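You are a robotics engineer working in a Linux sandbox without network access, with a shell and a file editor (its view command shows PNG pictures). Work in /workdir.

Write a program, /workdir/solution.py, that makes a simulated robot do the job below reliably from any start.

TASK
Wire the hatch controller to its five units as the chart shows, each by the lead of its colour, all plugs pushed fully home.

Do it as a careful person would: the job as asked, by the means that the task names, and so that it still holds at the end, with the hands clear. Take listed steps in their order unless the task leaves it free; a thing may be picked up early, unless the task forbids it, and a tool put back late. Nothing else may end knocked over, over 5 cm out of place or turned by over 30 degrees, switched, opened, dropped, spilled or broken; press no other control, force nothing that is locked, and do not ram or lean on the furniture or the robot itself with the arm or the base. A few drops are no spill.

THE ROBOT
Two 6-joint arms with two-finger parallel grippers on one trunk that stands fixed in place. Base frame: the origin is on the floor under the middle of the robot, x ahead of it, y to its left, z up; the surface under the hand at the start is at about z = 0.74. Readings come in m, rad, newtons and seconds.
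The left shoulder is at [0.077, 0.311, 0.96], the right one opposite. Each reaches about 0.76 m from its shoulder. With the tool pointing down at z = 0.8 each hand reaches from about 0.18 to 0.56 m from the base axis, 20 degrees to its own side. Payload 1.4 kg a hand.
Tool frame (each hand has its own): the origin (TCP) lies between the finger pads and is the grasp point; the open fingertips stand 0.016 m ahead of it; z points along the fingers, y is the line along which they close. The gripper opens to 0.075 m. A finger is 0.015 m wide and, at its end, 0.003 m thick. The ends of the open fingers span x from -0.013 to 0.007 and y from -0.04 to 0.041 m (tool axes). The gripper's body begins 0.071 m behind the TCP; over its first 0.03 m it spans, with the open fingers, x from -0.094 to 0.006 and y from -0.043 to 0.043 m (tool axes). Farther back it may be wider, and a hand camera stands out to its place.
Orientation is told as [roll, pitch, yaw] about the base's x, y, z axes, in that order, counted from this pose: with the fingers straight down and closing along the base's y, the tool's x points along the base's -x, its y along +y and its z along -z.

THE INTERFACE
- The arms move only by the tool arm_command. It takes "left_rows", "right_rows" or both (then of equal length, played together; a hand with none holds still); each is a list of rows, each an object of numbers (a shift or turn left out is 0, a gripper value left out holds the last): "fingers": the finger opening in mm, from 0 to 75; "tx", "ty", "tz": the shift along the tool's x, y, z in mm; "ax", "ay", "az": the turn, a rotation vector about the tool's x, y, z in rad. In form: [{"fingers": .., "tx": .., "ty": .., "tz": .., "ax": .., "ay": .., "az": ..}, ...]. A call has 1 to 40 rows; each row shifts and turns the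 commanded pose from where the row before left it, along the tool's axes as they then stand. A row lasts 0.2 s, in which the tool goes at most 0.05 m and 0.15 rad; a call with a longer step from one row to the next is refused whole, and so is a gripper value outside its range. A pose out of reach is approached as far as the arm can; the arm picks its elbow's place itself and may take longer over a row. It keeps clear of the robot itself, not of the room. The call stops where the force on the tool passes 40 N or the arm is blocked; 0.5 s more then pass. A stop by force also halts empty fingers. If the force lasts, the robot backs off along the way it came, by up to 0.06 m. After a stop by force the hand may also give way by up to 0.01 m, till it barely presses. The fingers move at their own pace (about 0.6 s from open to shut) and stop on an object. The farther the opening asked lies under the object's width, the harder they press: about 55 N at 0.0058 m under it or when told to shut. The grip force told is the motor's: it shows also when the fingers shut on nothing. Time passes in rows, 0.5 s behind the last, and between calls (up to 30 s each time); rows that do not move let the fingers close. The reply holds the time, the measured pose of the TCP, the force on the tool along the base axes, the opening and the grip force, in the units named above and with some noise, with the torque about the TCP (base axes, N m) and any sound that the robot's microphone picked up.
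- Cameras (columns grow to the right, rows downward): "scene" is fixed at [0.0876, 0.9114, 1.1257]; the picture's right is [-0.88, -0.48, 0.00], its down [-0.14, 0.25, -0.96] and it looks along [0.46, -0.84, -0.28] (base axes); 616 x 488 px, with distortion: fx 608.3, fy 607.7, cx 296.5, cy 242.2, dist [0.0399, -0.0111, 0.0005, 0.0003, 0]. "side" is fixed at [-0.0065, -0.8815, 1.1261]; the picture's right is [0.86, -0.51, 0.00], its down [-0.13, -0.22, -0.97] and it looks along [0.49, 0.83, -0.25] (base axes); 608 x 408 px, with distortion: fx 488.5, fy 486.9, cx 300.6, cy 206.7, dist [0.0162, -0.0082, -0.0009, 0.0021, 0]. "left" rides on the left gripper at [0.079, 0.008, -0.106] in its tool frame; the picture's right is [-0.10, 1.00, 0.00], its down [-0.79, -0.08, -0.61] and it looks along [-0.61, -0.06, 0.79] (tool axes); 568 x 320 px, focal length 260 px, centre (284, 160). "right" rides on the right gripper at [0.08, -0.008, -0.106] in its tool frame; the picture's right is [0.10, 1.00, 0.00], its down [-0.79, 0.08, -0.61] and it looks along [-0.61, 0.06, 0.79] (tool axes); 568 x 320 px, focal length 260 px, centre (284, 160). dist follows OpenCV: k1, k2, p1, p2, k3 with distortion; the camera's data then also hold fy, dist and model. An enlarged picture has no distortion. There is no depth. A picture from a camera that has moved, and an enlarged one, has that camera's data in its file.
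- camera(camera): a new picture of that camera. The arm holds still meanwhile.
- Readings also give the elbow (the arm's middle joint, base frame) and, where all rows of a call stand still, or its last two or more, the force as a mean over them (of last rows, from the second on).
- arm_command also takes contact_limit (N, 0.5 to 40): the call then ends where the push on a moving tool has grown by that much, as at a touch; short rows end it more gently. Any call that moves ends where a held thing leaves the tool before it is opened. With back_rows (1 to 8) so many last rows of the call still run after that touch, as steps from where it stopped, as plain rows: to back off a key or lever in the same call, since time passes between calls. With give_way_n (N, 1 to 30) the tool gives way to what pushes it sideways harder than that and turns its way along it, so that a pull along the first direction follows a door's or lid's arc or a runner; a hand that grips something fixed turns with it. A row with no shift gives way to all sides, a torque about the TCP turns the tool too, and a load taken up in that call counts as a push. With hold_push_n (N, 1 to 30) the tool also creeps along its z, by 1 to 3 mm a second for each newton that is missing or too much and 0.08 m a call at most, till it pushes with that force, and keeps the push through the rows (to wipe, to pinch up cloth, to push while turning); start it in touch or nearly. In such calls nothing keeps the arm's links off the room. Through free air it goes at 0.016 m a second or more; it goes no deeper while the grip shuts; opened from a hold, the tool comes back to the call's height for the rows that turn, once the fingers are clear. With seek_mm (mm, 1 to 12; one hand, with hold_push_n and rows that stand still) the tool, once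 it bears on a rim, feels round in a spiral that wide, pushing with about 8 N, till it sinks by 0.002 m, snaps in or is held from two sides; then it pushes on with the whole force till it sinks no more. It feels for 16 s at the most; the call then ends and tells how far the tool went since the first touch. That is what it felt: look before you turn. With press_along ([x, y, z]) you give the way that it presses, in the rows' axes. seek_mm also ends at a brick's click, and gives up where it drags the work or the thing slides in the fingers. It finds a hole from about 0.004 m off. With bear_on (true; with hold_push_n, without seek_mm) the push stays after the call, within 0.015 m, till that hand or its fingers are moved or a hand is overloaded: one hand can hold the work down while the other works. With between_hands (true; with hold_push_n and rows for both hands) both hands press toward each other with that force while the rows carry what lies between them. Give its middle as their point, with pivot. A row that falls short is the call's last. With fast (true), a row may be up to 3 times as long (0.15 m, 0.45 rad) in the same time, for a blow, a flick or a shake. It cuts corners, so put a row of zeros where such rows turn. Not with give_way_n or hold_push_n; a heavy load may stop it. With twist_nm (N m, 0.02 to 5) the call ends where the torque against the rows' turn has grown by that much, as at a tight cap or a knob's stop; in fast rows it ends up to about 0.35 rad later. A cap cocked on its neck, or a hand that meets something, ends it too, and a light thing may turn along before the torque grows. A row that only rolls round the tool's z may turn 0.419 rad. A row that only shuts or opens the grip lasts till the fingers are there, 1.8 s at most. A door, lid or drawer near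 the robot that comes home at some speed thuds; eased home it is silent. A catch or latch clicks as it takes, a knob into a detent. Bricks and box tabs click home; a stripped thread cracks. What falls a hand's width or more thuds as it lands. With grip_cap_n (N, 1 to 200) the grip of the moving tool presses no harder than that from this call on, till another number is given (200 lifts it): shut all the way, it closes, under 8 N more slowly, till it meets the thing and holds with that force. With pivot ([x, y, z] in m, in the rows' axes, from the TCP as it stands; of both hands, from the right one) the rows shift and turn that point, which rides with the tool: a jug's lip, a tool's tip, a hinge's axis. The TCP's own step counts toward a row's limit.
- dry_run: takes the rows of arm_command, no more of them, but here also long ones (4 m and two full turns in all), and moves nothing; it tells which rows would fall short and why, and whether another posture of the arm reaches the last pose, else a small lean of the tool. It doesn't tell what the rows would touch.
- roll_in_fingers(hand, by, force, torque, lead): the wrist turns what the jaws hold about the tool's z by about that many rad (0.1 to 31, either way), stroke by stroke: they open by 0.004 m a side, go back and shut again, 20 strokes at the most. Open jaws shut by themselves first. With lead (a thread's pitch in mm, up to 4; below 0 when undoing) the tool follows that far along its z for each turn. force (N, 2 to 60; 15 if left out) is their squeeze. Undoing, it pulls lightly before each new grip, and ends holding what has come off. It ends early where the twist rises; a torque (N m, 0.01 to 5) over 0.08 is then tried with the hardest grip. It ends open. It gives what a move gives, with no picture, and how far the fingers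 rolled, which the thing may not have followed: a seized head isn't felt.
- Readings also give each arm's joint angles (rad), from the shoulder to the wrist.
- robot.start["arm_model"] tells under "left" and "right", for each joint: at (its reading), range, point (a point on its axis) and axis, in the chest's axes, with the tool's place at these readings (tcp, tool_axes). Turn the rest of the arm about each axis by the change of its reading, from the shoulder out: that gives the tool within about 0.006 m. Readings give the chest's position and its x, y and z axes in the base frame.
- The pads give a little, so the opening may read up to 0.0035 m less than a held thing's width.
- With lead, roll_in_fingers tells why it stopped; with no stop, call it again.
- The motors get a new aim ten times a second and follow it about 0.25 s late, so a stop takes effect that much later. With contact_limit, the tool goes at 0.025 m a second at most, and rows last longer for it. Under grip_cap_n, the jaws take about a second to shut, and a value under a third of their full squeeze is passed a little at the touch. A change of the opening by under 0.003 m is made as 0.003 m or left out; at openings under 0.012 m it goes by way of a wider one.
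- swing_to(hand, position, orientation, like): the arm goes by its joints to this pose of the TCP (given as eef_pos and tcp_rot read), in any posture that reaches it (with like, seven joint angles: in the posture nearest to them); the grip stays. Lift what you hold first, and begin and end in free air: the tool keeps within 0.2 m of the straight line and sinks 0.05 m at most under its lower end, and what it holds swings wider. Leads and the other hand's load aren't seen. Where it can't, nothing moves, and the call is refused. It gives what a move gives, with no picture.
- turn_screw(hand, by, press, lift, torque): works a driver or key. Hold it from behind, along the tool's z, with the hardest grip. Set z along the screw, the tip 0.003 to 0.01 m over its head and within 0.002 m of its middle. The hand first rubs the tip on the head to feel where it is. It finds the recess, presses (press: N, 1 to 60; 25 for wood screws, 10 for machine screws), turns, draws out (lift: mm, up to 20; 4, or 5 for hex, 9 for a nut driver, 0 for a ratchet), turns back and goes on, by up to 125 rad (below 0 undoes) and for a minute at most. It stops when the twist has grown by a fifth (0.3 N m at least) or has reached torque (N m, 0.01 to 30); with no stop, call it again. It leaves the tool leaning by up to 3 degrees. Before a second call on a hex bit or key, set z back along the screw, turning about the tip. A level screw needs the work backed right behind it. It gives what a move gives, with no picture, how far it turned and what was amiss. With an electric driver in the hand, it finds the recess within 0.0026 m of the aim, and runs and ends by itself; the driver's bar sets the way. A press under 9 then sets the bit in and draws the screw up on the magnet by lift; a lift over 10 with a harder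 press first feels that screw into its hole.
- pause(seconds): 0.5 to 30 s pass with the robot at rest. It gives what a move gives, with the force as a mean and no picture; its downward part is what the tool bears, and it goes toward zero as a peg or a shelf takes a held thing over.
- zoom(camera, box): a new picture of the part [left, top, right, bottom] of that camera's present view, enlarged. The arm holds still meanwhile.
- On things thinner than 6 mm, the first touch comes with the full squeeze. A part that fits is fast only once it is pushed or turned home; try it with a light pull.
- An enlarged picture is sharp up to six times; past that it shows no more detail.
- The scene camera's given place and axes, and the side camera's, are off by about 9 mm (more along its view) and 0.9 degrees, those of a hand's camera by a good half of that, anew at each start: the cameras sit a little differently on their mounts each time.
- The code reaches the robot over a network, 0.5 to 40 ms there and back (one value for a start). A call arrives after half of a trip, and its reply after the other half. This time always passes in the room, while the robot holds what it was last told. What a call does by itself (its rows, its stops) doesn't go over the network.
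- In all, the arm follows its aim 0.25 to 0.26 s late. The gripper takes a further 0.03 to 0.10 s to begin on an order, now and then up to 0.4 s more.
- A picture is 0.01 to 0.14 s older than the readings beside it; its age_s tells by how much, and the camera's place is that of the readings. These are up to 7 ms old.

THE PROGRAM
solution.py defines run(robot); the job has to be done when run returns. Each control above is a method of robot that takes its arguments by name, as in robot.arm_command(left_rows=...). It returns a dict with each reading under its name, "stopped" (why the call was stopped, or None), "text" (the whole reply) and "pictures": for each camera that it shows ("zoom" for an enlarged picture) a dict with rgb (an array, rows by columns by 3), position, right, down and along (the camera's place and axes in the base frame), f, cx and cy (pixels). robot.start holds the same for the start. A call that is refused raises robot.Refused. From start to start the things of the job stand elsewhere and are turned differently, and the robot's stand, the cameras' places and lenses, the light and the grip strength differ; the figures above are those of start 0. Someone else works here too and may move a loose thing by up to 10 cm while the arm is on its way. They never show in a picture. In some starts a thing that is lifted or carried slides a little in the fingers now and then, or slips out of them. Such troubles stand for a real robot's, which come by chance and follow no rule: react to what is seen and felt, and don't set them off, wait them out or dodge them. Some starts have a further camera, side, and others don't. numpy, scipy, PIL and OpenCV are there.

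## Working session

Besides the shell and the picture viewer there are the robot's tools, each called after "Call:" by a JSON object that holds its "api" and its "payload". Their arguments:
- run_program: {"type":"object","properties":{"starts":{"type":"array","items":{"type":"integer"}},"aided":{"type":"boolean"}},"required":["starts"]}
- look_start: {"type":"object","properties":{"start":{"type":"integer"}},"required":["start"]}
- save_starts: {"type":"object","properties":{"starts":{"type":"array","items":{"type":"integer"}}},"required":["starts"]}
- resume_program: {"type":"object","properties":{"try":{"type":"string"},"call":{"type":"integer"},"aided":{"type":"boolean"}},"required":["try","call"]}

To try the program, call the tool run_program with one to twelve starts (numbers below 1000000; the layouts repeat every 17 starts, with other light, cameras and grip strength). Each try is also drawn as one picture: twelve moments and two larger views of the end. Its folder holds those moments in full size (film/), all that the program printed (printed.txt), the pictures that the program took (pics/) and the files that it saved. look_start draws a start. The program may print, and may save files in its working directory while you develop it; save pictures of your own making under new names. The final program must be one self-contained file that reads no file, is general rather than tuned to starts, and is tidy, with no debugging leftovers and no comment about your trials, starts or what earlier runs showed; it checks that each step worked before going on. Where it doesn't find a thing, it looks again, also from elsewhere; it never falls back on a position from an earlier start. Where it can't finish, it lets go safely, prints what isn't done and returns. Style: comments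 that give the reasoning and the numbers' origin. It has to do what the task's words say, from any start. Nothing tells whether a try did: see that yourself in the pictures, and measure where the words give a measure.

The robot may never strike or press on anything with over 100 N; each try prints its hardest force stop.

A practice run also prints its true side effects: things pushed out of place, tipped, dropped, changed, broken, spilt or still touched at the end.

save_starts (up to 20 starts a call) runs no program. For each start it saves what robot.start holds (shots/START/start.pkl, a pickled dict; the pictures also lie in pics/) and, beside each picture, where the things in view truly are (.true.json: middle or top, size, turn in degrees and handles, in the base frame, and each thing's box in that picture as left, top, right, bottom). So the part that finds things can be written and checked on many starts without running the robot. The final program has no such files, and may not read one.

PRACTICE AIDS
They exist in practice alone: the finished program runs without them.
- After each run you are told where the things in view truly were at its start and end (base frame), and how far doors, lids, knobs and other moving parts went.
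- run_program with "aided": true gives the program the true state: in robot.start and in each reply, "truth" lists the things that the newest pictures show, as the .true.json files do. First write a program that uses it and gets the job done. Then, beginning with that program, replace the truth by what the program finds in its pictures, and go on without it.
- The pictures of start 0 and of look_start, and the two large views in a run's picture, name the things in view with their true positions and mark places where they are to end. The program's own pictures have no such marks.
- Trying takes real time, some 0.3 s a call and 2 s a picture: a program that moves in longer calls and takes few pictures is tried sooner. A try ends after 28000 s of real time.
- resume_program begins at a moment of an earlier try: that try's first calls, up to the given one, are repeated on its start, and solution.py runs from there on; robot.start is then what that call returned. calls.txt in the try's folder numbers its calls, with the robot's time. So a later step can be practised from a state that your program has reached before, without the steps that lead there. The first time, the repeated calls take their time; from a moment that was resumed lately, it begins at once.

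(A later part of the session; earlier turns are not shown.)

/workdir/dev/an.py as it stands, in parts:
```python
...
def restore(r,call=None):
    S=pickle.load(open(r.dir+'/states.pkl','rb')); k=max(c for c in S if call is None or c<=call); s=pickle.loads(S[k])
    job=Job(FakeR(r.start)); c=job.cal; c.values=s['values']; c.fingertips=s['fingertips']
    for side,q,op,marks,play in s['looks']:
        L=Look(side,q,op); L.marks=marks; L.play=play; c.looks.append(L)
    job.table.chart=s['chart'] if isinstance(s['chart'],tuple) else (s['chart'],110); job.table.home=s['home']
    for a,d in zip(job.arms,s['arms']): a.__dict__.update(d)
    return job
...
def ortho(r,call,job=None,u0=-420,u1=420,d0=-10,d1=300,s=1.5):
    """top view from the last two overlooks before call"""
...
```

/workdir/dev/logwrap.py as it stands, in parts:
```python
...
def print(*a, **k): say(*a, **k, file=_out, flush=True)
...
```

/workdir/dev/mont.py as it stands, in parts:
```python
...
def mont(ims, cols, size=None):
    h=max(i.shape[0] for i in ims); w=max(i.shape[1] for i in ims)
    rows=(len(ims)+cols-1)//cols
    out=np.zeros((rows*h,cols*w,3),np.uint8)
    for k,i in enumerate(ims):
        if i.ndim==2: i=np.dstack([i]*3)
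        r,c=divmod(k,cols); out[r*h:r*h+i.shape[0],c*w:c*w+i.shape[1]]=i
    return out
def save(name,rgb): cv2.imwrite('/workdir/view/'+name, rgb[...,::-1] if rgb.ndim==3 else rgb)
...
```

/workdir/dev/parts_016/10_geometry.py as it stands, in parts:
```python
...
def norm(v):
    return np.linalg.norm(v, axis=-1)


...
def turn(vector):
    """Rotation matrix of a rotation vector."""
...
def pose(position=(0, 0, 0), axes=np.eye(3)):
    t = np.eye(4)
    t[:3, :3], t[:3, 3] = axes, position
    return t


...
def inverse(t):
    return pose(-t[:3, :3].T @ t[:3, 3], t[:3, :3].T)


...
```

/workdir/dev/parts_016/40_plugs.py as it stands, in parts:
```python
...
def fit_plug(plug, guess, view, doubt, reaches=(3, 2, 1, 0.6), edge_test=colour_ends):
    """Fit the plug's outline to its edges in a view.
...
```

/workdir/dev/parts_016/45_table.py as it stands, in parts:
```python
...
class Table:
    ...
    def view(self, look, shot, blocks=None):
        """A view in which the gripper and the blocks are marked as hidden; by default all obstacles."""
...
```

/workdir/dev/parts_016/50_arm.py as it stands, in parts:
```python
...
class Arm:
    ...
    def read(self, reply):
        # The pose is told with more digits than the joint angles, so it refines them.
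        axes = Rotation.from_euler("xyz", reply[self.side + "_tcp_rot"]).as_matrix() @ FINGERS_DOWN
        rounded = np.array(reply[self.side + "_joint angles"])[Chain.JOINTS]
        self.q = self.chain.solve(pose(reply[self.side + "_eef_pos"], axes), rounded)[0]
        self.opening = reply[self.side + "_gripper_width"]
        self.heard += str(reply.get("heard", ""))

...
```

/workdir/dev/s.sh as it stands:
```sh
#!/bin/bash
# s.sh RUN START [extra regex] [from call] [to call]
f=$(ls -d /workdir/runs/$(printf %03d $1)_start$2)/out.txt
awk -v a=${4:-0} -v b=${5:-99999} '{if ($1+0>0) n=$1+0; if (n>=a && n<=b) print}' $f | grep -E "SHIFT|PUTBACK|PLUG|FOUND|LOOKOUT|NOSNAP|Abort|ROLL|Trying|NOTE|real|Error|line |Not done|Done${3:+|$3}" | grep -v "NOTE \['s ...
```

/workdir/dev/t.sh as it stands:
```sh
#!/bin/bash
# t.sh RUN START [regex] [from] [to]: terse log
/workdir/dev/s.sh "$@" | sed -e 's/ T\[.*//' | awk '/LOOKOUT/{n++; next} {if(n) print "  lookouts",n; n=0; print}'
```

Call:
{"api": "resume_program", "payload": {"try": "016_start17", "call": 709, "aided": true}}

```text
start 17: the program ran to its end; ended at 510 s after 34 calls; force stops 0; side effects: wire red b is still touched; picture: runs/017_start17/film.png
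truly, at the start (base frame, m): red lead middle [0.741, -0.307, 0.743]; red plug middle [0.621, -0.303, 0.746], turned 119.0 degrees; red plug middle [0.65, -0.356, 0.746], turned 119.0 degrees; green lead middle [0.275, -0.258, 0.742]; green plug middle [0.371, -0.203, 0.746], turned -75.0 degrees; green plug middle [0.386, -0.26, 0.746], turned -75.0 degrees; white lead middle [0.287, 0.197, 0.742]; white plug middle [0.376, 0.253, 0.746], turned -75.0 degrees; white plug middle [0.395, 0.197, 0.746], turned -74.0 degrees; yellow lead middle [0.736, 0.397, 0.743]; yellow plug middle [0.633, 0.437, 0.747], turned 84.0 degrees; yellow plug middle [0.627, 0.378, 0.747], turned 84.0 degrees; blue lead middle [0.299, 0.0, 0.742]; blue plug middle [0.399, 0.035, 0.745], turned -84.0 degrees; blue plug middle [0.407, -0.023, 0.745], turned -87.0 degrees
truly, at the end (base frame, m): red lead middle [0.318, -0.175, 0.754]; red plug middle [0.334, -0.378, 0.747], turned -164.0 degrees; red plug middle [0.413, -0.018, 0.8], turned 28.0 degrees; green lead middle [0.389, 0.082, 0.76]; green plug middle [0.491, 0.222, 0.778], turned -90.0 degrees; green plug middle [0.492, 0.038, 0.778], turned -90.0 degrees; white lead middle [0.39, 0.151, 0.753]; white plug middle [0.49, 0.3, 0.778], turned -89.0 degrees; white plug middle [0.49, 0.0, 0.778], turned -90.0 degrees; yellow lead middle [0.381, -0.127, 0.754]; yellow plug middle [0.491, -0.18, 0.777], turned -90.0 degrees; yellow plug middle [0.491, -0.076, 0.777], turned -90.0 degrees; blue lead middle [0.386, -0.165, 0.753]; blue plug middle [0.489, -0.038, 0.778], turned -90.0 degrees; blue plug middle [0.489, -0.295, 0.778], turned -90.0 degrees; wiring chart middle [0.719, -0.014, 0.873], turned -87.0 degrees
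5 [([-110, 311, 7], 90), ([-108, 375, 163], 90)]
10 [([-103, 316, 7], 90), ([-78, 385, 290], 89)]
15 [([-95, 317, 12], 63), ([-50, 426, 348], 86)]
20 [([-85, 595, 13], 60), ([4, 536, 375], 83)]
25 [([-77, 642, 14], 59), ([35, 533, 385], 80)]
30 [([-78, 644, 15], 53), ([83, 500, 394], 81)]
35 [([-14, 613, 13], 46), ([130, 466, 401], 88)]
40 [([44, 609, 14], 47), ([179, 432, 408], 99)]
45 [([160, 529, 12], 62), ([216, 405, 412], 110)]
50 [([185, 495, 13], 62), ([229, 343, 410], 106)]
55 [([186, 451, 12], 62), ([245, 283, 409], 106)]
60 [([190, 397, 12], 63), ([251, 230, 406], 107)]
65 [([190, 393, 8], 85), ([242, 147, 311], 123)]
70 [([187, 391, 9], 80), ([230, 61, 210], 127)]
75 [([180, 388, 7], 90), ([199, 31, 150], 117)]
80 [([176, 388, 7], 90), ([111, 29, 72], 94)]
85 [([176, 388, 7], 90), ([97, 28, 60], 90)]
```

```bash
cd /workdir
for d in runs/015_* runs/016_*; do grep -E ' (down|hold|width|PLUG|SHIFT) ' $d/out.txt | awk -v d=$d '/PLUG|SHIFT/{p=$3" "$4" "$5" "$6" "$7" "$8" "$9" "$10} /hold/{h=$4" "$5} /down/{n++; sub(/.*down /,""); s=s" "$0} /width/{if(n>1) print substr(d,10),p,h,s; n=0; s=""}'; done | tr -s ' '; dev/py <<'EOF'
import re,glob
D=[]
for f in glob.glob('/workdir/runs/01[56]_*/out.txt'):
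    prev=''
    for l in open(f):
        if ' down ' in l and ' down ' not in prev: D.append([float(x) for x in re.findall(r'-?\d+\.\d*',l.split('down')[1])])
        prev=l
D=np.array(D); print(len(D),D.mean(0),D.std(0),np.percentile(np.abs(D),[50,90,98],axis=0))
ims=[]
for st in (17,20,22,24):
    r=R(16,st); ims.append(ortho(r,70+{17:0,20:0,22:0,24:0}[st],u0=-760,u1=760,d0=-300,d1=320,s=2))
save('a.png',mont(ims,2))
EOF
```

```text
start19 SHIFT green left (d211 u157 9°) -> (d105 F-24 b14 [ 0.6 -2.7 3.75] [-0.25 1.31 3.54] [-1.46 0.49 3.12] 
start19 PLUG port 2 green left (d179 u120 -100°) F35 b16 [-1.6 -3.18 0.26] [0.29 1.51 0.11] 
start19 PLUG port 5 yellow right (d162 u-218 116°) F35 b16 [ 0.91 -1.91 2.71] [-0.8 2.43 0.05] 
start19 PLUG MOTOR red right (d90 u-138 93°) F35 b16 [-0.44 3.27 -0.09] [ 0.46 -3.25 1.91] [-0.49 0.61 0.32] 
start31 SHIFT white right (d135 u-87 101°) -> (d90 F10 b9 [ 3.47 -2.36 3. ] [-1.3 0.91 -2.24] [-1.87 -0.8 1.14] 
start31 PLUG port 4 blue right (d93 u-82 18°) F35 b16 [-3.5 0.85 11.4 ] [-1.97 0.4 0.72] 
start35 SHIFT white left (d43 u-279 -4°) -> (d90 F20 b14 [-4.19 -1.62 -0.98] [-0.17 0.97 -0.14] 
start35 PLUG port 2 green left (d140 u116 -95°) F35 b16 [-2.97 -4.13 0.78] [1.82 3.1 0.87] [-0.85 -2.14 0.77] 
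start35 SHIFT red left (d93 u-136 91°) -> (d90 F10 b14 [1.38 2.76 0.74] [-0.23 1.11 0.54] 
start45 SHIFT green right (d201 u206 2°) -> (d120 F-12 b14 [-1.78 -1.06 3.38] [3.92 1.74 3. ] [-0.55 -0.43 2.81] 
start45 SHIFT green left (d205 u142 -2°) -> (d105 F-12 b14 [ 3.76 -2.59 3.98] [-1.29 -3.2 1.39] [ 2.08 -2.6 3.09] 
start45 SHIFT green left (d205 u142 -2°) -> (d105 F-12 b19 [ 0.67 -2.15 2.24] [ 1.04 -2.4 0.27] 
start20 SHIFT green right (d93 u103 36°) -> (d90 F10 b14 [-3.15 0.64 -0.35] [-0.86 1.43 -0.05] 
start20 SHIFT blue right (d56 u-49 -7°) -> (d90 F10 b19 [-1.89 -3.5 -0.59] [2.76 2.52 0.16] [0.58 2.07 1.66] 
start20 PLUG port 3 white left (d108 u-209 -34°) F35 b16 [ 4.11 -0.08 0.42] [-5.24 -0.11 -0.48] [ 0. -0.24 -0.49] 
start20 PLUG port 5 yellow right (d169 u-104 84°) F35 b16 [0.78 0.11 3.22] [ 2.84 -3.13 0.21] [-2.57 3.03 -0.18] 
start20 PLUG port 1 red left (d155 u156 -94°) F35 b19 [ 2.37 -0.29 4.24] [-0.73 2.18 4.06] [4.43 0.54 3.41] [-1.21 0.19 3.25] [2.69 0.03 2.87] [1.06 2.02 3.37] 
start24 PLUG port 4 blue right (d80 u-4 -5°) F35 b16 [ 0.63 -3.18 -1.01] [-0.7 1.18 0.19] 
start24 SHIFT green right (d89 u246 -9°) -> (d105 F28 b14 [-4.75 -1.35 0.07] [1.13 0.63 0.06] 
start24 PLUG SENSOR green left (d106 u-218 65°) F35 F35 b16 [ 0.12 2.7 -0.29] [-0.08 1.46 0.18] 
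start26 SHIFT yellow left (d-179 u-349 178°) -> (d105 B35 b9 [-0.32 -1.19 2.38] [-2.07 0.03 6.23] [0.1 0.58 1.66] 
start26 SHIFT yellow left (d151 u-224 120°) -> (d105 F10 b14 [1.33 2.71 0.5 ] [-1.14 -0.99 -1.12] 
start26 PLUG port 1 red left (d177 u162 -97°) F35 b16 [ 1.23 -2.29 3.54] [0.65 3.6 0.78] [-1.54 -2.32 0.6 ] 
start48 PLUG port 4 blue right (d90 u-125 42°) F35 b16 [0.35 0.9 2.4 ] [ 0.66 -1.1 0.67] 
start48 PLUG port 5 yellow right (d161 u-218 114°) F35 b19 [ 2.31 -1.09 4.86] [ 0.57 -1.51 3.95] [-0.49 -0.69 4.22] [-0.31 -1.6 3.79] [ 4.97 -2.61 7.43] [ 1.99 -2.6 5.48] [-0.7 -0.01 2.27] [-0.39 -0.09 1.07] 
start48 SHIFT red right (d-120 u470 -152°) -> (d120 B41 b14 [-3.24 1.75 4.06] [1.35 0.98 1.39] 
start52 SHIFT red right (d-147 u450 -165°) -> (d105 B20 b14 [-0.54 0.25 2.86] [-3.43 2.1 4.76] [ 3.32 -1.84 1.13] 
start52 PLUG port 1 red left (d168 u165 -94°) F35 b16 [ 0.76 -1.97 3.44] [1.88 5.38 3.07] [-2.47 -3.43 0.72] 
190 [-0.34 -0.14  0.45] [1.4  1.3  1.49] [[0.96 0.9  0.57]
 [2.3  2.16 2.25]
 [3.56 3.18 4.1 ]]
```

View /workdir/view/a.png

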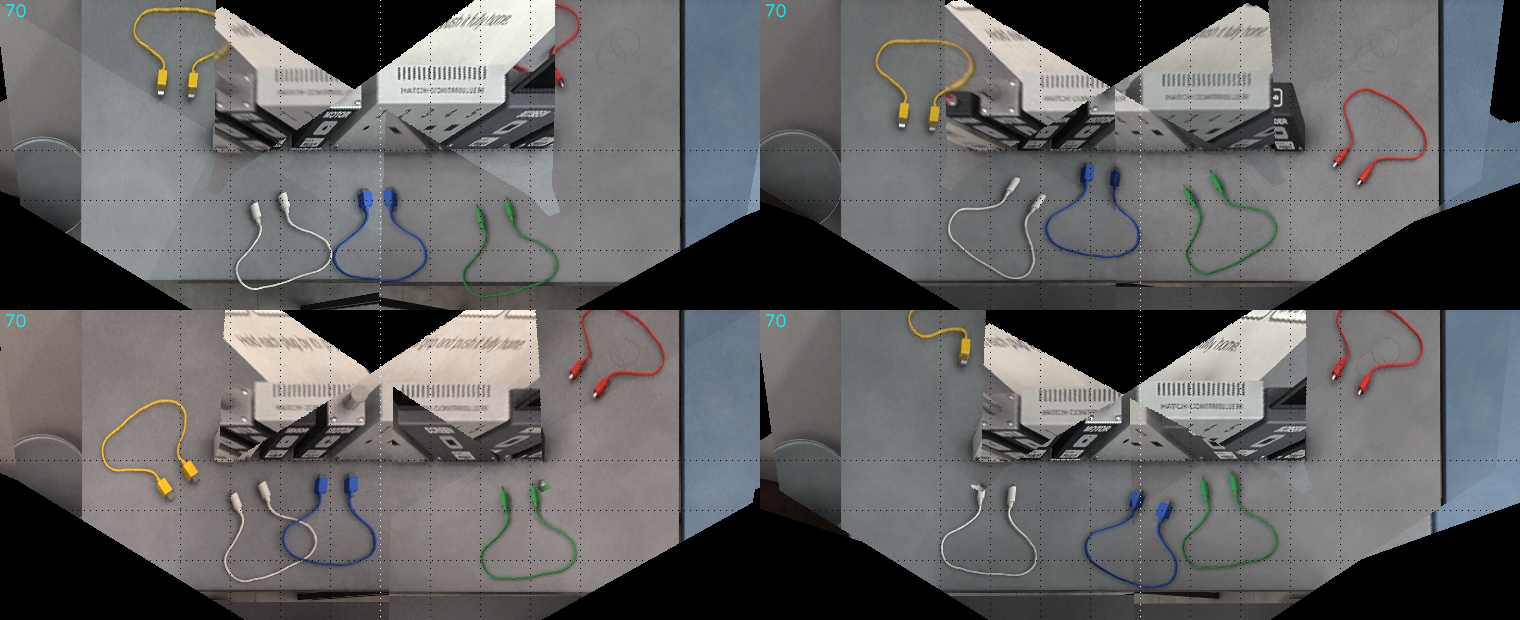

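```bash
cd /workdir && ls dev; cat dev/build.sh; cat dev/t_mock.py | head -90; cat dev/ed.py
```

```text
an.py
base0.py
body.pkl
build.sh
cals.pkl
ed.py
exp1.py
exp2.py
exp3.py
exp4.py
exp_common.py
kfit.py
kfit0.pkl
kfit12.pkl
kfit13.pkl
kfit16.pkl
kin.py
lib.py
logwrap.py
main.py
mock.py
mont.py
panels.pkl
parts_011
parts_013
parts_014
parts_016
py
rowtex.py
rowtex2.py
s.sh
sfm.py
t.sh
t_block.py
t_cal.py
t_edge.py
t_find.py
t_k.py
t_mask.py
t_mock.py
t_rest.py
t_shape.py
t_slip.py
t_tow.py
tex.npy
#!/bin/bash
# build.sh [main.py]: lib for offline use; with a main, a logging solution.py
cd /workdir; cat parts/*.py > dev/lib.py
if [ -n "$1" ]; then (cat parts/*.py; cat dev/logwrap.py; cat $1) > solution.py; fi
from mock import *
def go(seed,starts=range(17),full=False):
    pan=pickle.load(open('/workdir/dev/panels.pkl','rb'))
    for st in starts:
        t=time.time(); n,out,rows=simulate(st,pan[st],seed*100+st)
        out=[o for i,o in enumerate(out) if o not in out[:i] or o[0]=='P']
        if full: print(st,n,rows,'%.0fs'%(time.time()-t),' '.join(o for o in out if o[2] in full or o[0]=='!'))
        elif n<10 or any(o[0]=='!' for o in out): print(seed,st,n,' '.join(o for i,o in enumerate(out) if o[0]=='!' or (i+1<len(out) and out[i+1][0]=='!')))
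def sub(name, old, new, count=1):
    import glob
    f = glob.glob(f'/workdir/parts/{name}*')[0]; s = open(f).read()
    assert s.count(old) >= 1, (name, old[:60])
    assert count != 1 or s.count(old) == 1, (name, 'many', old[:60])
    open(f, 'w').write(s.replace(old, new))
def between(name, first, last, new):
    """replace from the start of `first` up to (not including) `last`; last=None -> to the end"""
    import glob
    f = glob.glob(f'/workdir/parts/{name}*')[0]; s = open(f).read()
    a = s.index(first); b = len(s) if last is None else s.index(last, a + 1)
    open(f, 'w').write(s[:a] + new + s[b:])
```

```bash
cd /workdir && cat parts/10_geometry.py | sed -n 1,200p
```

```text
# ---------------------------------------------------------------- geometry
# Poses are 4x4 matrices. Lengths are in metres unless a comment says mm.

FINGERS_DOWN = np.diag([-1.0, 1.0, -1.0])   # tool axes at roll = pitch = yaw = 0


def norm(v):
    return np.linalg.norm(v, axis=-1)


def wrap(angle):
    return (angle + np.pi) % (2 * np.pi) - np.pi


def skew(v):
    """Matrices K with K @ w == cross(v, w), for one vector or many."""
    v = np.asarray(v, float)
    k = np.zeros(v.shape[:-1] + (3, 3))
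    k[..., 2, 1], k[..., 0, 2], k[..., 1, 0] = v[..., 0], v[..., 1], v[..., 2]
    return k - np.swapaxes(k, -1, -2)


def turn(vector):
    """Rotation matrix of a rotation vector."""
    angle = float(np.sqrt(np.dot(vector, vector)))
    if angle < 1e-12:
        return np.eye(3)
    k = skew(np.asarray(vector) / angle)
    return np.eye(3) + np.sin(angle) * k + (1 - np.cos(angle)) * k @ k


def turn_vector(matrix):
    return Rotation.from_matrix(matrix).as_rotvec()


def pose(position=(0, 0, 0), axes=np.eye(3)):
    t = np.eye(4)
    t[:3, :3], t[:3, 3] = axes, position
    return t


def level_pose(position, yaw):
    return pose(position, turn(yaw * UP))


def inverse(t):
    return pose(-t[:3, :3].T @ t[:3, 3], t[:3, :3].T)


def carry(t, points):
    """Points given in frame t, told in the frame that t is given in."""
    return np.asarray(points) @ t[:3, :3].T + t[:3, 3]


def raised(t, height):
    return pose(height * UP) @ t


def heading(t):
    return np.arctan2(t[1, 0], t[0, 0])


def unrolled(t):
    """The pose turned about its x axis till its y axis is level."""
    return t @ pose(axes=turn((-np.arctan2(t[2, 1], t[2, 2]), 0, 0)))


class Chain:
    """Kinematics of one arm, from the arm_model of the start readings."""

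    JOINTS = [0, 1, 3, 4, 5, 6]   # the third of the seven readings is a locked joint
    STRAIGHT = np.array([0, 0, 90, 0, 90, 0]) * DEG   # the upper arm upright, forearm and fingers ahead

    def __init__(self, start, side):
        model = start["arm_model"][side]
        chest = pose(start["chest position"], np.transpose(start["chest axes"]))
        self.home = np.array(model["at"])[self.JOINTS]
        self.low, self.high = np.array(model["range"])[self.JOINTS].T
        self.points = carry(chest, model["point"])[self.JOINTS]
        axes = np.array(model["axis"])[self.JOINTS] @ chest[:3, :3].T
        self.axes = axes / norm(axes)[:, None]
        self.skews = skew(self.axes)
        tool_axes = turn(turn_vector(np.transpose(model["tool_axes"])))
        self.tool = chest @ pose(model["tcp"], tool_axes)

    def links(self, q):
        """Tool pose, and a point on and the direction of each joint axis."""
        by = (q - self.home)[:, None, None]
        turns = np.eye(3) + np.sin(by) * self.skews + (1 - np.cos(by)) * self.skews @ self.skews
        axes, shift = np.eye(3), np.zeros(3)
        points, directions = np.empty((6, 3)), np.empty((6, 3))
        for i in range(6):
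            points[i], directions[i] = axes @ self.points[i] + shift, axes @ self.axes[i]
            axes = axes @ turns[i]
            shift = points[i] - axes @ self.points[i]
        return pose(shift, axes) @ self.tool, points, directions

    def forward(self, q):
        return self.links(q)[0]

    def postures(self, tools):
        """Angles, elbow up, for many tool poses at once, and the length of arm that each leaves unused.

        The base turns the arm's plane, three joints pitch in that plane, then the hand yaws and rolls.
        """
        straight, (base, shoulder, elbow, wrist, knuckle, _), axes = self.links(self.STRAIGHT)
        centre = np.r_[knuckle[0], wrist[1:]]   # where the last two axes cross
        upper, fore, hand = norm(np.diff([shoulder, elbow, wrist, centre], axis=0))
        moves = tools @ inverse(straight)
        target = (moves @ np.r_[centre, 1])[..., :3] - base
        bearing = np.arctan2(target[..., 1], target[..., 0])
        level = (moves[..., 0, :] + 1j * moves[..., 1, :]) * np.exp(-1j * bearing)[..., None]
        pitch = np.arctan2(-moves[..., 2, 0], level.real[..., 0])
        yaw = np.arcsin(np.clip(level.imag[..., 0], -1, 1))
        roll = np.arctan2(-level.imag[..., 2], level.imag[..., 1])
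        out = norm(target[..., :2]) - (shoulder - base)[0] - hand * np.cos(pitch)
        up = target[..., 2] - (shoulder - base)[2] + hand * np.sin(pitch)
        span = np.hypot(out, up)
        at_shoulder, at_wrist = (np.arccos(np.clip((span ** 2 + way * (upper ** 2 - fore ** 2)) / (2 * span * limb), -1, 1))
                                 for way, limb in ((1, upper), (-1, fore)))
        lean, bend = np.arctan2(out, up) - at_shoulder, at_shoulder + at_wrist + np.arcsin((wrist - elbow)[2] / fore)
        angles = (bearing * axes[0, 2], lean, bend, np.pi / 2 + pitch - lean - bend,
                  np.pi / 2 + yaw * axes[4, 2], roll * axes[5, 0])
        return np.stack(angles, axis=-1), upper + fore - span

    def solve(self, target, q, limits=(-np.inf, np.inf)):
        """Damped Newton steps from q; gives the angles and how far they miss (m)."""
        lever = 0.3   # weighs a turn as the shift that it gives at a forearm's length
        for _ in range(40):
            tool, points, axes = self.links(q)
            miss = np.r_[target[:3, 3] - tool[:3, 3],
                         lever * turn_vector(target[:3, :3] @ tool[:3, :3].T)]
            if norm(miss) < 1e-5:
                break
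            jac = np.vstack([np.cross(axes, tool[:3, 3] - points).T, lever * axes.T])
            step = np.linalg.solve(jac.T @ jac + 1e-4 * np.eye(6), jac.T @ miss)
            moved = np.clip(q + step * min(1.0, 0.5 / np.abs(step).max()), *limits)
            if norm(moved - q) < 1e-5:
                break
            q = moved
        return q, float(norm(miss))


class Shot:
    """One picture of a hand camera, whole or enlarged."""

    def __init__(self, picture):
        self.rgb = np.asarray(picture["rgb"])
        self.grey = self.rgb.astype(np.float32).mean(axis=2)
        self.f = float(picture["f"])
        # cx, cy count from the picture's corner, array indices from the first pixel's middle.
        self.centre = np.array([picture["cx"], picture["cy"]], float) - 0.5
        self.size = np.array(self.rgb.shape[1::-1])

    def pixels(self, seen):
        """Pixels of points given in the camera's frame."""
        return self.centre + self.f * seen[..., :2] / np.maximum(seen[..., 2:], 1e-3)

    def slopes(self, pixels):
        return (np.asarray(pixels) - self.centre) / self.f

    def rays(self, pixels):
        slopes = self.slopes(pixels)
        rays = np.concatenate([slopes, np.ones_like(slopes[..., :1])], axis=-1)
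        return rays / norm(rays)[..., None]

    def shows(self, pixels, margin=2):
        return np.all((pixels >= margin) & (pixels <= self.size - 1 - margin), axis=-1)


def sample(image, pixels):
    """Bilinear samples of an image on a 2-D array of pixel places."""
    return cv2.remap(image, np.asarray(pixels, np.float32), None, cv2.INTER_LINEAR,
                     borderMode=cv2.BORDER_REPLICATE)


def blur(image, sigma):
    return cv2.GaussianBlur(image, (0, 0), max(float(sigma), 0.3))


def disc(diameter):
    size = 2 * max(int(round((diameter - 1) / 2)), 0) + 1
    return cv2.getStructuringElement(cv2.MORPH_ELLIPSE, (size, size))


def peak_shift(before, at, after):
    """Where the parabola through three samples has its top, counted from the middle one."""
    return 0.5 * (before - after) / np.minimum(before - 2 * at + after, -1e-9)
```

```bash
cd /workdir && for a in "52 715 757" "24 715 742" "48 700 735" "52 315 338" "22 600 662"; do set -- $a; echo == $1; dev/t.sh 16 $1 'held|enter|NOSNAP|seated|NOTE|down|hold' $2 $3; done; dev/py <<'EOF'
for st,a,b in ((52,722,742),(24,722,740),(48,705,730),(22,640,650)):
    r=R(16,st); print(st)
    for i in range(a,b):
        n,k,o=r.log[i][:3]
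        if n=='arm_command':
            c='left' if 'left_rows' in k else 'right'
            print('  ',i,len(k[c+'_rows']),np.round(o[c+'_eef_pos'],4)*1000,o[c+'_wrist_force'],o[c+'_gripper_width'],o[c+'_grasp_force'],o.get('heard',''))
EOF
```

```text
== 52
 718 526 held yellow [-7. -0.54 -7.14 -0.05 15.1 -0.82] 0.49 51 15.80 #86
 731 537 enter port 5 [0. 0.] [-1.65 -1.64 2.65] [12.43 -1.65 6.85] [12.57 -1.63 7.08] 
 734 541 NOSNAP 24 -0.36 
 737 544 NOSNAP 28 -0.25 
 743 547 seated port 5 [-5.27 0.01 -0.02 0.08 -0.01 -0.03] 0.10 12 #87
 ! the yellow plug isn't home in port 5.
 757 552 FOUND yellow (d40 u97 167°)0.68 (d42 u82 -48°)0.98
 757 552 SHIFT yellow right (d42 u82 -48°) -> (d90 u95 -19°) 0.091 B-24 b14 skew24 
== 24
 715 511 held yellow [-4.91 0.21 0.93 -0.11 -0.7 1.03] 0.84 94 16.10 #86
 728 520 enter port 5 [0. 0.] [-3.67 -0.15 -1.05] [ 1.99 -0.2 -1.72] [ 8.09 -0.04 -0.13] 
 731 523 NOSNAP 24 -1.93 
 734 527 NOSNAP 28 -1.05 
 740 530 seated port 5 [-1.1 0.1 -0.38 0.27 -0.79 -0.92] 1.00 135 #87
== 48
 710 513 enter port 5 [0. 0.] [-3.19 0.72 0.78] [ 3.08 0.08 -0.9 ] [ 7.52 -0.12 -0.86] 
 713 516 NOSNAP 24 -3.89 
 718 520 NOSNAP 28 -1.50 
 724 524 seated port 5 [-1.61 -0.14 -0.28 0.36 -0.68 0.12] 1.00 134 #102
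 733 535 seated port 5 [ 0.49 -0.18 -0.34 -0.36 -0.4 -0.14] 1.00 130 #103
== 52
 319 215 enter LAMP [0. 0.] [-4.06 0.57 -0.27] [1.17 0.26 0.34] [3.63 0.18 0.22] 
 326 222 seated LAMP [-1.6 0. 0.11 -0.04 0.16 0.01] 0.69 68 #39
 331 230 NOSNAP 24 -3.72 
 336 234 NOSNAP 28 -3.75 
 ! the white plug sticks in LAMP.
 338 236 NOTE ['heard: pop'] 
 338 236 PUTBACK (d17 u-299 0°) -> (d60 u-294 0°) 0.00 
== 22
 610 422 enter SCREEN [-0.23 -0.31] [-3.59 0.72 0.71] [ 3.58 0.74 -0.09] [ 8.28 1.08 -0.15] 
 613 425 NOSNAP 24 -1.93 
 622 432 seated SCREEN [ 0.16 0.15 -0.29 1.39 0.6 -1.56] 1.00 124 #70
 635 436 FOUND yellow (d171 u-122 89°)1.00
 635 436 PLUG port 5 yellow right (d171 u-122 89°) F35 b16 
 639 442 hold F35 b16 {14: 0.25, 16: 0.25, 19: 0.25, 22: 0.25} 
 644 445 down [-0.73 0.42 2.77] 
 646 448 down [ 0.67 -1.47 -0.54] 
 ! stopped in row 1 (right hand): the force on the tool passed its limit at 40 N (the readings are from after the stop).
52
   724 3 [426.6  18.4 795.6] [-4.8, 4.1, 1.2] 0.0158 55.6 
   725 1 [434.1  18.2 801.7] [-3.4, -1.0, -1.5] 0.0158 55.9 
   728 11 [434.6  19.  802. ] [-7.2, 2.1, -2.5] 0.0158 55.8 
   731 14 [434.6  18.9 801.9] [-8.1, 4.0, 0.9] 0.0158 56.3 
   734 14 [434.6  18.9 801.9] [-5.6, 0.8, 0.3] 0.0158 55.7 
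   737 1 [432.9  18.  800.9] [-2.4, 3.7, 0.2] 0.0158 55.8 
   738 1 [433.6  17.3 801.4] [-0.7, 1.2, 0.8] 0.0267 0.1 
   739 5 [430.3  16.8 851.1] [0.7, 1.1, -2.8] 0.0267 0.1 
24
   722 1 [424.9 -73.3 789.1] [-6.6, -0.7, 2.2] 0.0161 59.6 
   725 11 [430.5 -72.5 790.1] [-5.6, -3.0, -0.2] 0.016 59.8 
   728 14 [433.7 -72.9 790.2] [-5.5, -0.1, 0.9] 0.016 60.3 
   731 14 [434.5 -73.  790.1] [-10.2, -4.3, 1.3] 0.016 59.7 
   734 1 [433.1 -72.2 789.5] [-3.4, -1.7, 2.7] 0.016 59.4 
   735 1 [433.1 -72.1 789.5] [-2.8, -1.3, 0.2] 0.027 0.0 
   736 5 [429.2 -72.1 835.9] [0.7, -1.1, -2.3] 0.027 0.0 
48
   707 11 [486.6 -84.9 780.9] [-4.2, -0.1, -0.2] 0.0159 51.0 
   710 14 [488.7 -84.9 780.9] [-11.9, -3.2, -0.8] 0.0159 50.8 
   713 14 [489.7 -85.8 781.4] [-1.8, -2.0, -2.6] 0.0159 51.1 
   718 1 [489.  -84.7 781.1] [-1.8, -1.7, 0.1] 0.0159 51.1 
   719 1 [489.2 -84.7 781.5] [-2.6, -1.5, -0.3] 0.0266 0.0 
   720 5 [487.9 -83.6 832. ] [2.8, -0.1, -1.7] 0.0266 0.0 
   724 12 [486.9 -83.1 782.3] [0.6, -1.3, 2.1] 0.0266 0.2 
   725 1 [487.2 -83.4 782.4] [0.6, -1.2, 3.0] 0.0159 51.4 
   726 15 [491.5 -84.8 782.7] [-6.8, -1.6, -0.2] 0.0159 50.9 snap
   727 1 [490.3 -85.1 782.5] [-2.0, -0.6, 0.5] 0.0159 51.4 
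   728 1 [490.5 -85.4 782.5] [-0.6, -0.1, -0.1] 0.0266 0.1 
   729 5 [487.1 -84.7 831.3] [-0.2, -0.8, -1.1] 0.0266 0.0 
22
   643 8 [287.3 110.7 758.6] [-2.2, -0.9, 3.6] 0.0269 0.0 
   644 4 [287.1 111.2 763.5] [-2.2, -1.4, -1.5] 0.0269 0.1 
   645 4 [287.7 112.9 755.3] [-1.0, -0.3, 2.7] 0.0269 0.1 
   646 1 [288.5 112.9 755.7] [1.1, -0.7, 0.6] 0.0269 0.1 
   647 1 [290.5 115.9 763.6] [-0.5, -0.3, 0.4] 0.0157 58.6 
```

```bash
cd /workdir && dev/py <<'EOF'
import re
from collections import defaultdict
S=defaultdict(list)
LOOSE=(5*MM,0.3*MM,0.2*MM,0.6*DEG,0.6*DEG,3*DEG)
for st in (20,24,26,33,48,52):
    r=R(16,st); L=open(r.dir+'/out.txt').read().split('\n'); job=restore(r)
    prev=''
    for l in L:
        if ' seated ' in l:
            name=re.search(r'seated (port \d|\w+)',l)[1]; v=[float(x) for x in re.findall(r'-?\d+\.\d*',l.split('[')[1])]
            k=int(l.split('#')[1]); e=r.extra[k]; dist=norm(e['camera'][:3,3]-e['place'][:3,3])
            far=dist>0.22
            S[e['plug'],far].append(v[:7])
            if far and (v[6]<0.75 or abs(v[0])>1 or name=='SCREEN'):
                sock=e['place']@inverse(pose(np.array(v[:3])*MM,turn(np.array(v[3:6])*DEG)))
                p,sh,c=fit_plug(PLUGS[e['plug']],sock,r.view(k),LOOSE,(5,3,2,1,0.6))
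                print(st,name,'%.2f'%dist,v[0],v[5],v[6],'loose',six(inverse(sock)@p),round(sh,2),c)
for k in sorted(S):
    a=np.array(S[k]); print(k,len(a),'depth %.2f sd %.2f min %.2f'%(a[:,0].mean(),a[:,0].std(),a[:,0].min()),'share min %.2f'%a[:,6].min())
EOF
```

```text
20 port 4 0.29 -1.7 0.31 1.0 loose [-1.72 -1.09 -0.29  0.22  0.64  0.36] 1.0 146
20 port 3 0.31 -1.84 -0.38 0.96 loose [-1.82 -1.02 -0.21 -0.06  0.06 -0.45] 0.97 131
20 port 2 0.32 -1.69 -0.03 1.0 loose [-1.68 -0.92 -0.47  0.13  0.23 -0.06] 1.0 138
20 READER 0.34 -1.26 -0.46 0.99 loose [-1.29 -0.79  0.11  0.01  0.74 -0.49] 0.99 160
20 SCREEN 0.29 -1.54 -0.26 1.0 loose [-1.55 -0.82 -0.17  0.17  0.98 -0.29] 0.99 151
20 port 5 0.29 -1.69 -1.75 1.0 loose [-1.66 -0.69 -0.31  0.44  0.96 -1.84] 0.99 146
20 port 3 0.35 0.41 -0.38 0.66 loose [ 0.48  0.1   0.2   0.18 -0.22 -0.7 ] 0.67 110
20 SCREEN 0.26 0.41 -0.14 1.0 loose [ 0.42 -0.04 -0.17  0.55  0.44 -0.16] 1.0 143
24 LAMP 0.31 -0.01 0.98 0.73 loose [-0.15 -0.04  0.12  0.16  0.1   1.37] 0.75 109
24 SCREEN 0.28 -0.01 -0.04 0.99 loose [-0.    0.06 -0.06 -0.39 -0.02 -0.02] 1.0 111
24 port 5 0.28 -1.49 -0.62 1.0 loose [-1.47  0.1  -0.29  0.67 -0.15 -0.67] 1.0 156
26 LAMP 0.38 -1.48 0.06 0.62 loose [-1.27  0.12  0.   -0.01  0.22  0.26] 0.63 100
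26 SCREEN 0.29 -2.43 -4.61 1.0 loose [-2.25  0.24 -0.26  0.02  1.02 -4.96] 1.0 155
26 SCREEN 0.32 -1.62 -3.59 1.0 loose [-1.32  0.65 -0.18 -0.6   1.03 -4.91] 1.0 181
26 SCREEN 0.26 -1.16 -4.92 0.99 loose [-1.23  0.53 -0.09  0.02  0.39 -5.04] 0.99 144
33 LAMP 0.33 -0.58 0.81 0.67 loose [-0.74 -0.25 -0.08  0.02  0.05  1.16] 0.69 99
33 SCREEN 0.29 0.13 -0.66 1.0 loose [ 0.12 -0.09 -0.17 -0.35  0.49 -0.67] 1.0 140
48 LAMP 0.35 -1.17 0.29 0.76 loose [ 0.21 -0.16 -0.05 -0.03  0.28  0.37] 0.82 110
48 port 3 0.35 0.26 -0.34 0.69 loose [ 0.23  0.05  0.02  0.02 -0.05 -0.46] 0.71 91
48 SCREEN 0.33 -0.37 -1.02 0.93 loose [-0.36  0.01 -0.08 -0.27 -0.02 -1.18] 0.96 128
52 LAMP 0.37 -2.1 0.33 0.49 loose [-1.47 -0.16 -0.06  0.03 -0.08  0.64] 0.48 46
52 READER 0.27 0.0 0.0 0.0 loose [0. 0. 0. 0. 0. 0.] 0.0 0
52 SCREEN 0.28 0.05 -0.42 1.0 loose [ 0.07  0.26 -0.27 -0.2   0.71 -0.43] 1.0 157
52 LAMP 0.28 0.21 0.43 0.73 loose [ 0.16 -0.11 -0.02 -0.02  0.05  0.56] 0.73 98
52 READER 0.25 0.0 0.0 0.0 loose [0. 0. 0. 0. 0. 0.] 0.0 0
52 READER 0.28 0.0 0.0 0.0 loose [0. 0. 0. 0. 0. 0.] 0.0 0
52 LAMP 0.37 -1.22 0.2 0.53 loose [-1.49 -0.1  -0.03  0.01 -0.07  0.51] 0.54 50
52 SCREEN 0.28 -1.37 4.1 1.0 loose [-1.5  -0.18 -0.28  0.28  1.08  4.52] 1.0 145
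('blue', np.False_) 13 depth 0.30 sd 0.13 min 0.01 share min 1.00
('blue', np.True_) 17 depth -0.10 sd 0.57 min -1.70 share min 0.00
('green', np.False_) 12 depth 0.09 sd 0.22 min -0.28 share min 1.00
('green', np.True_) 15 depth -0.07 sd 0.49 min -1.69 share min 0.90
('red', np.False_) 12 depth 0.16 sd 0.24 min -0.38 share min 1.00
('red', np.True_) 14 depth 0.06 sd 0.21 min -0.29 share min 0.98
('white', np.False_) 13 depth -0.43 sd 0.57 min -1.60 share min 0.60
('white', np.True_) 16 depth -0.47 sd 0.79 min -2.10 share min 0.49
('yellow', np.False_) 14 depth -0.33 sd 1.53 min -5.27 share min 0.10
('yellow', np.True_) 18 depth -0.58 sd 0.88 min -2.43 share min 0.93
```

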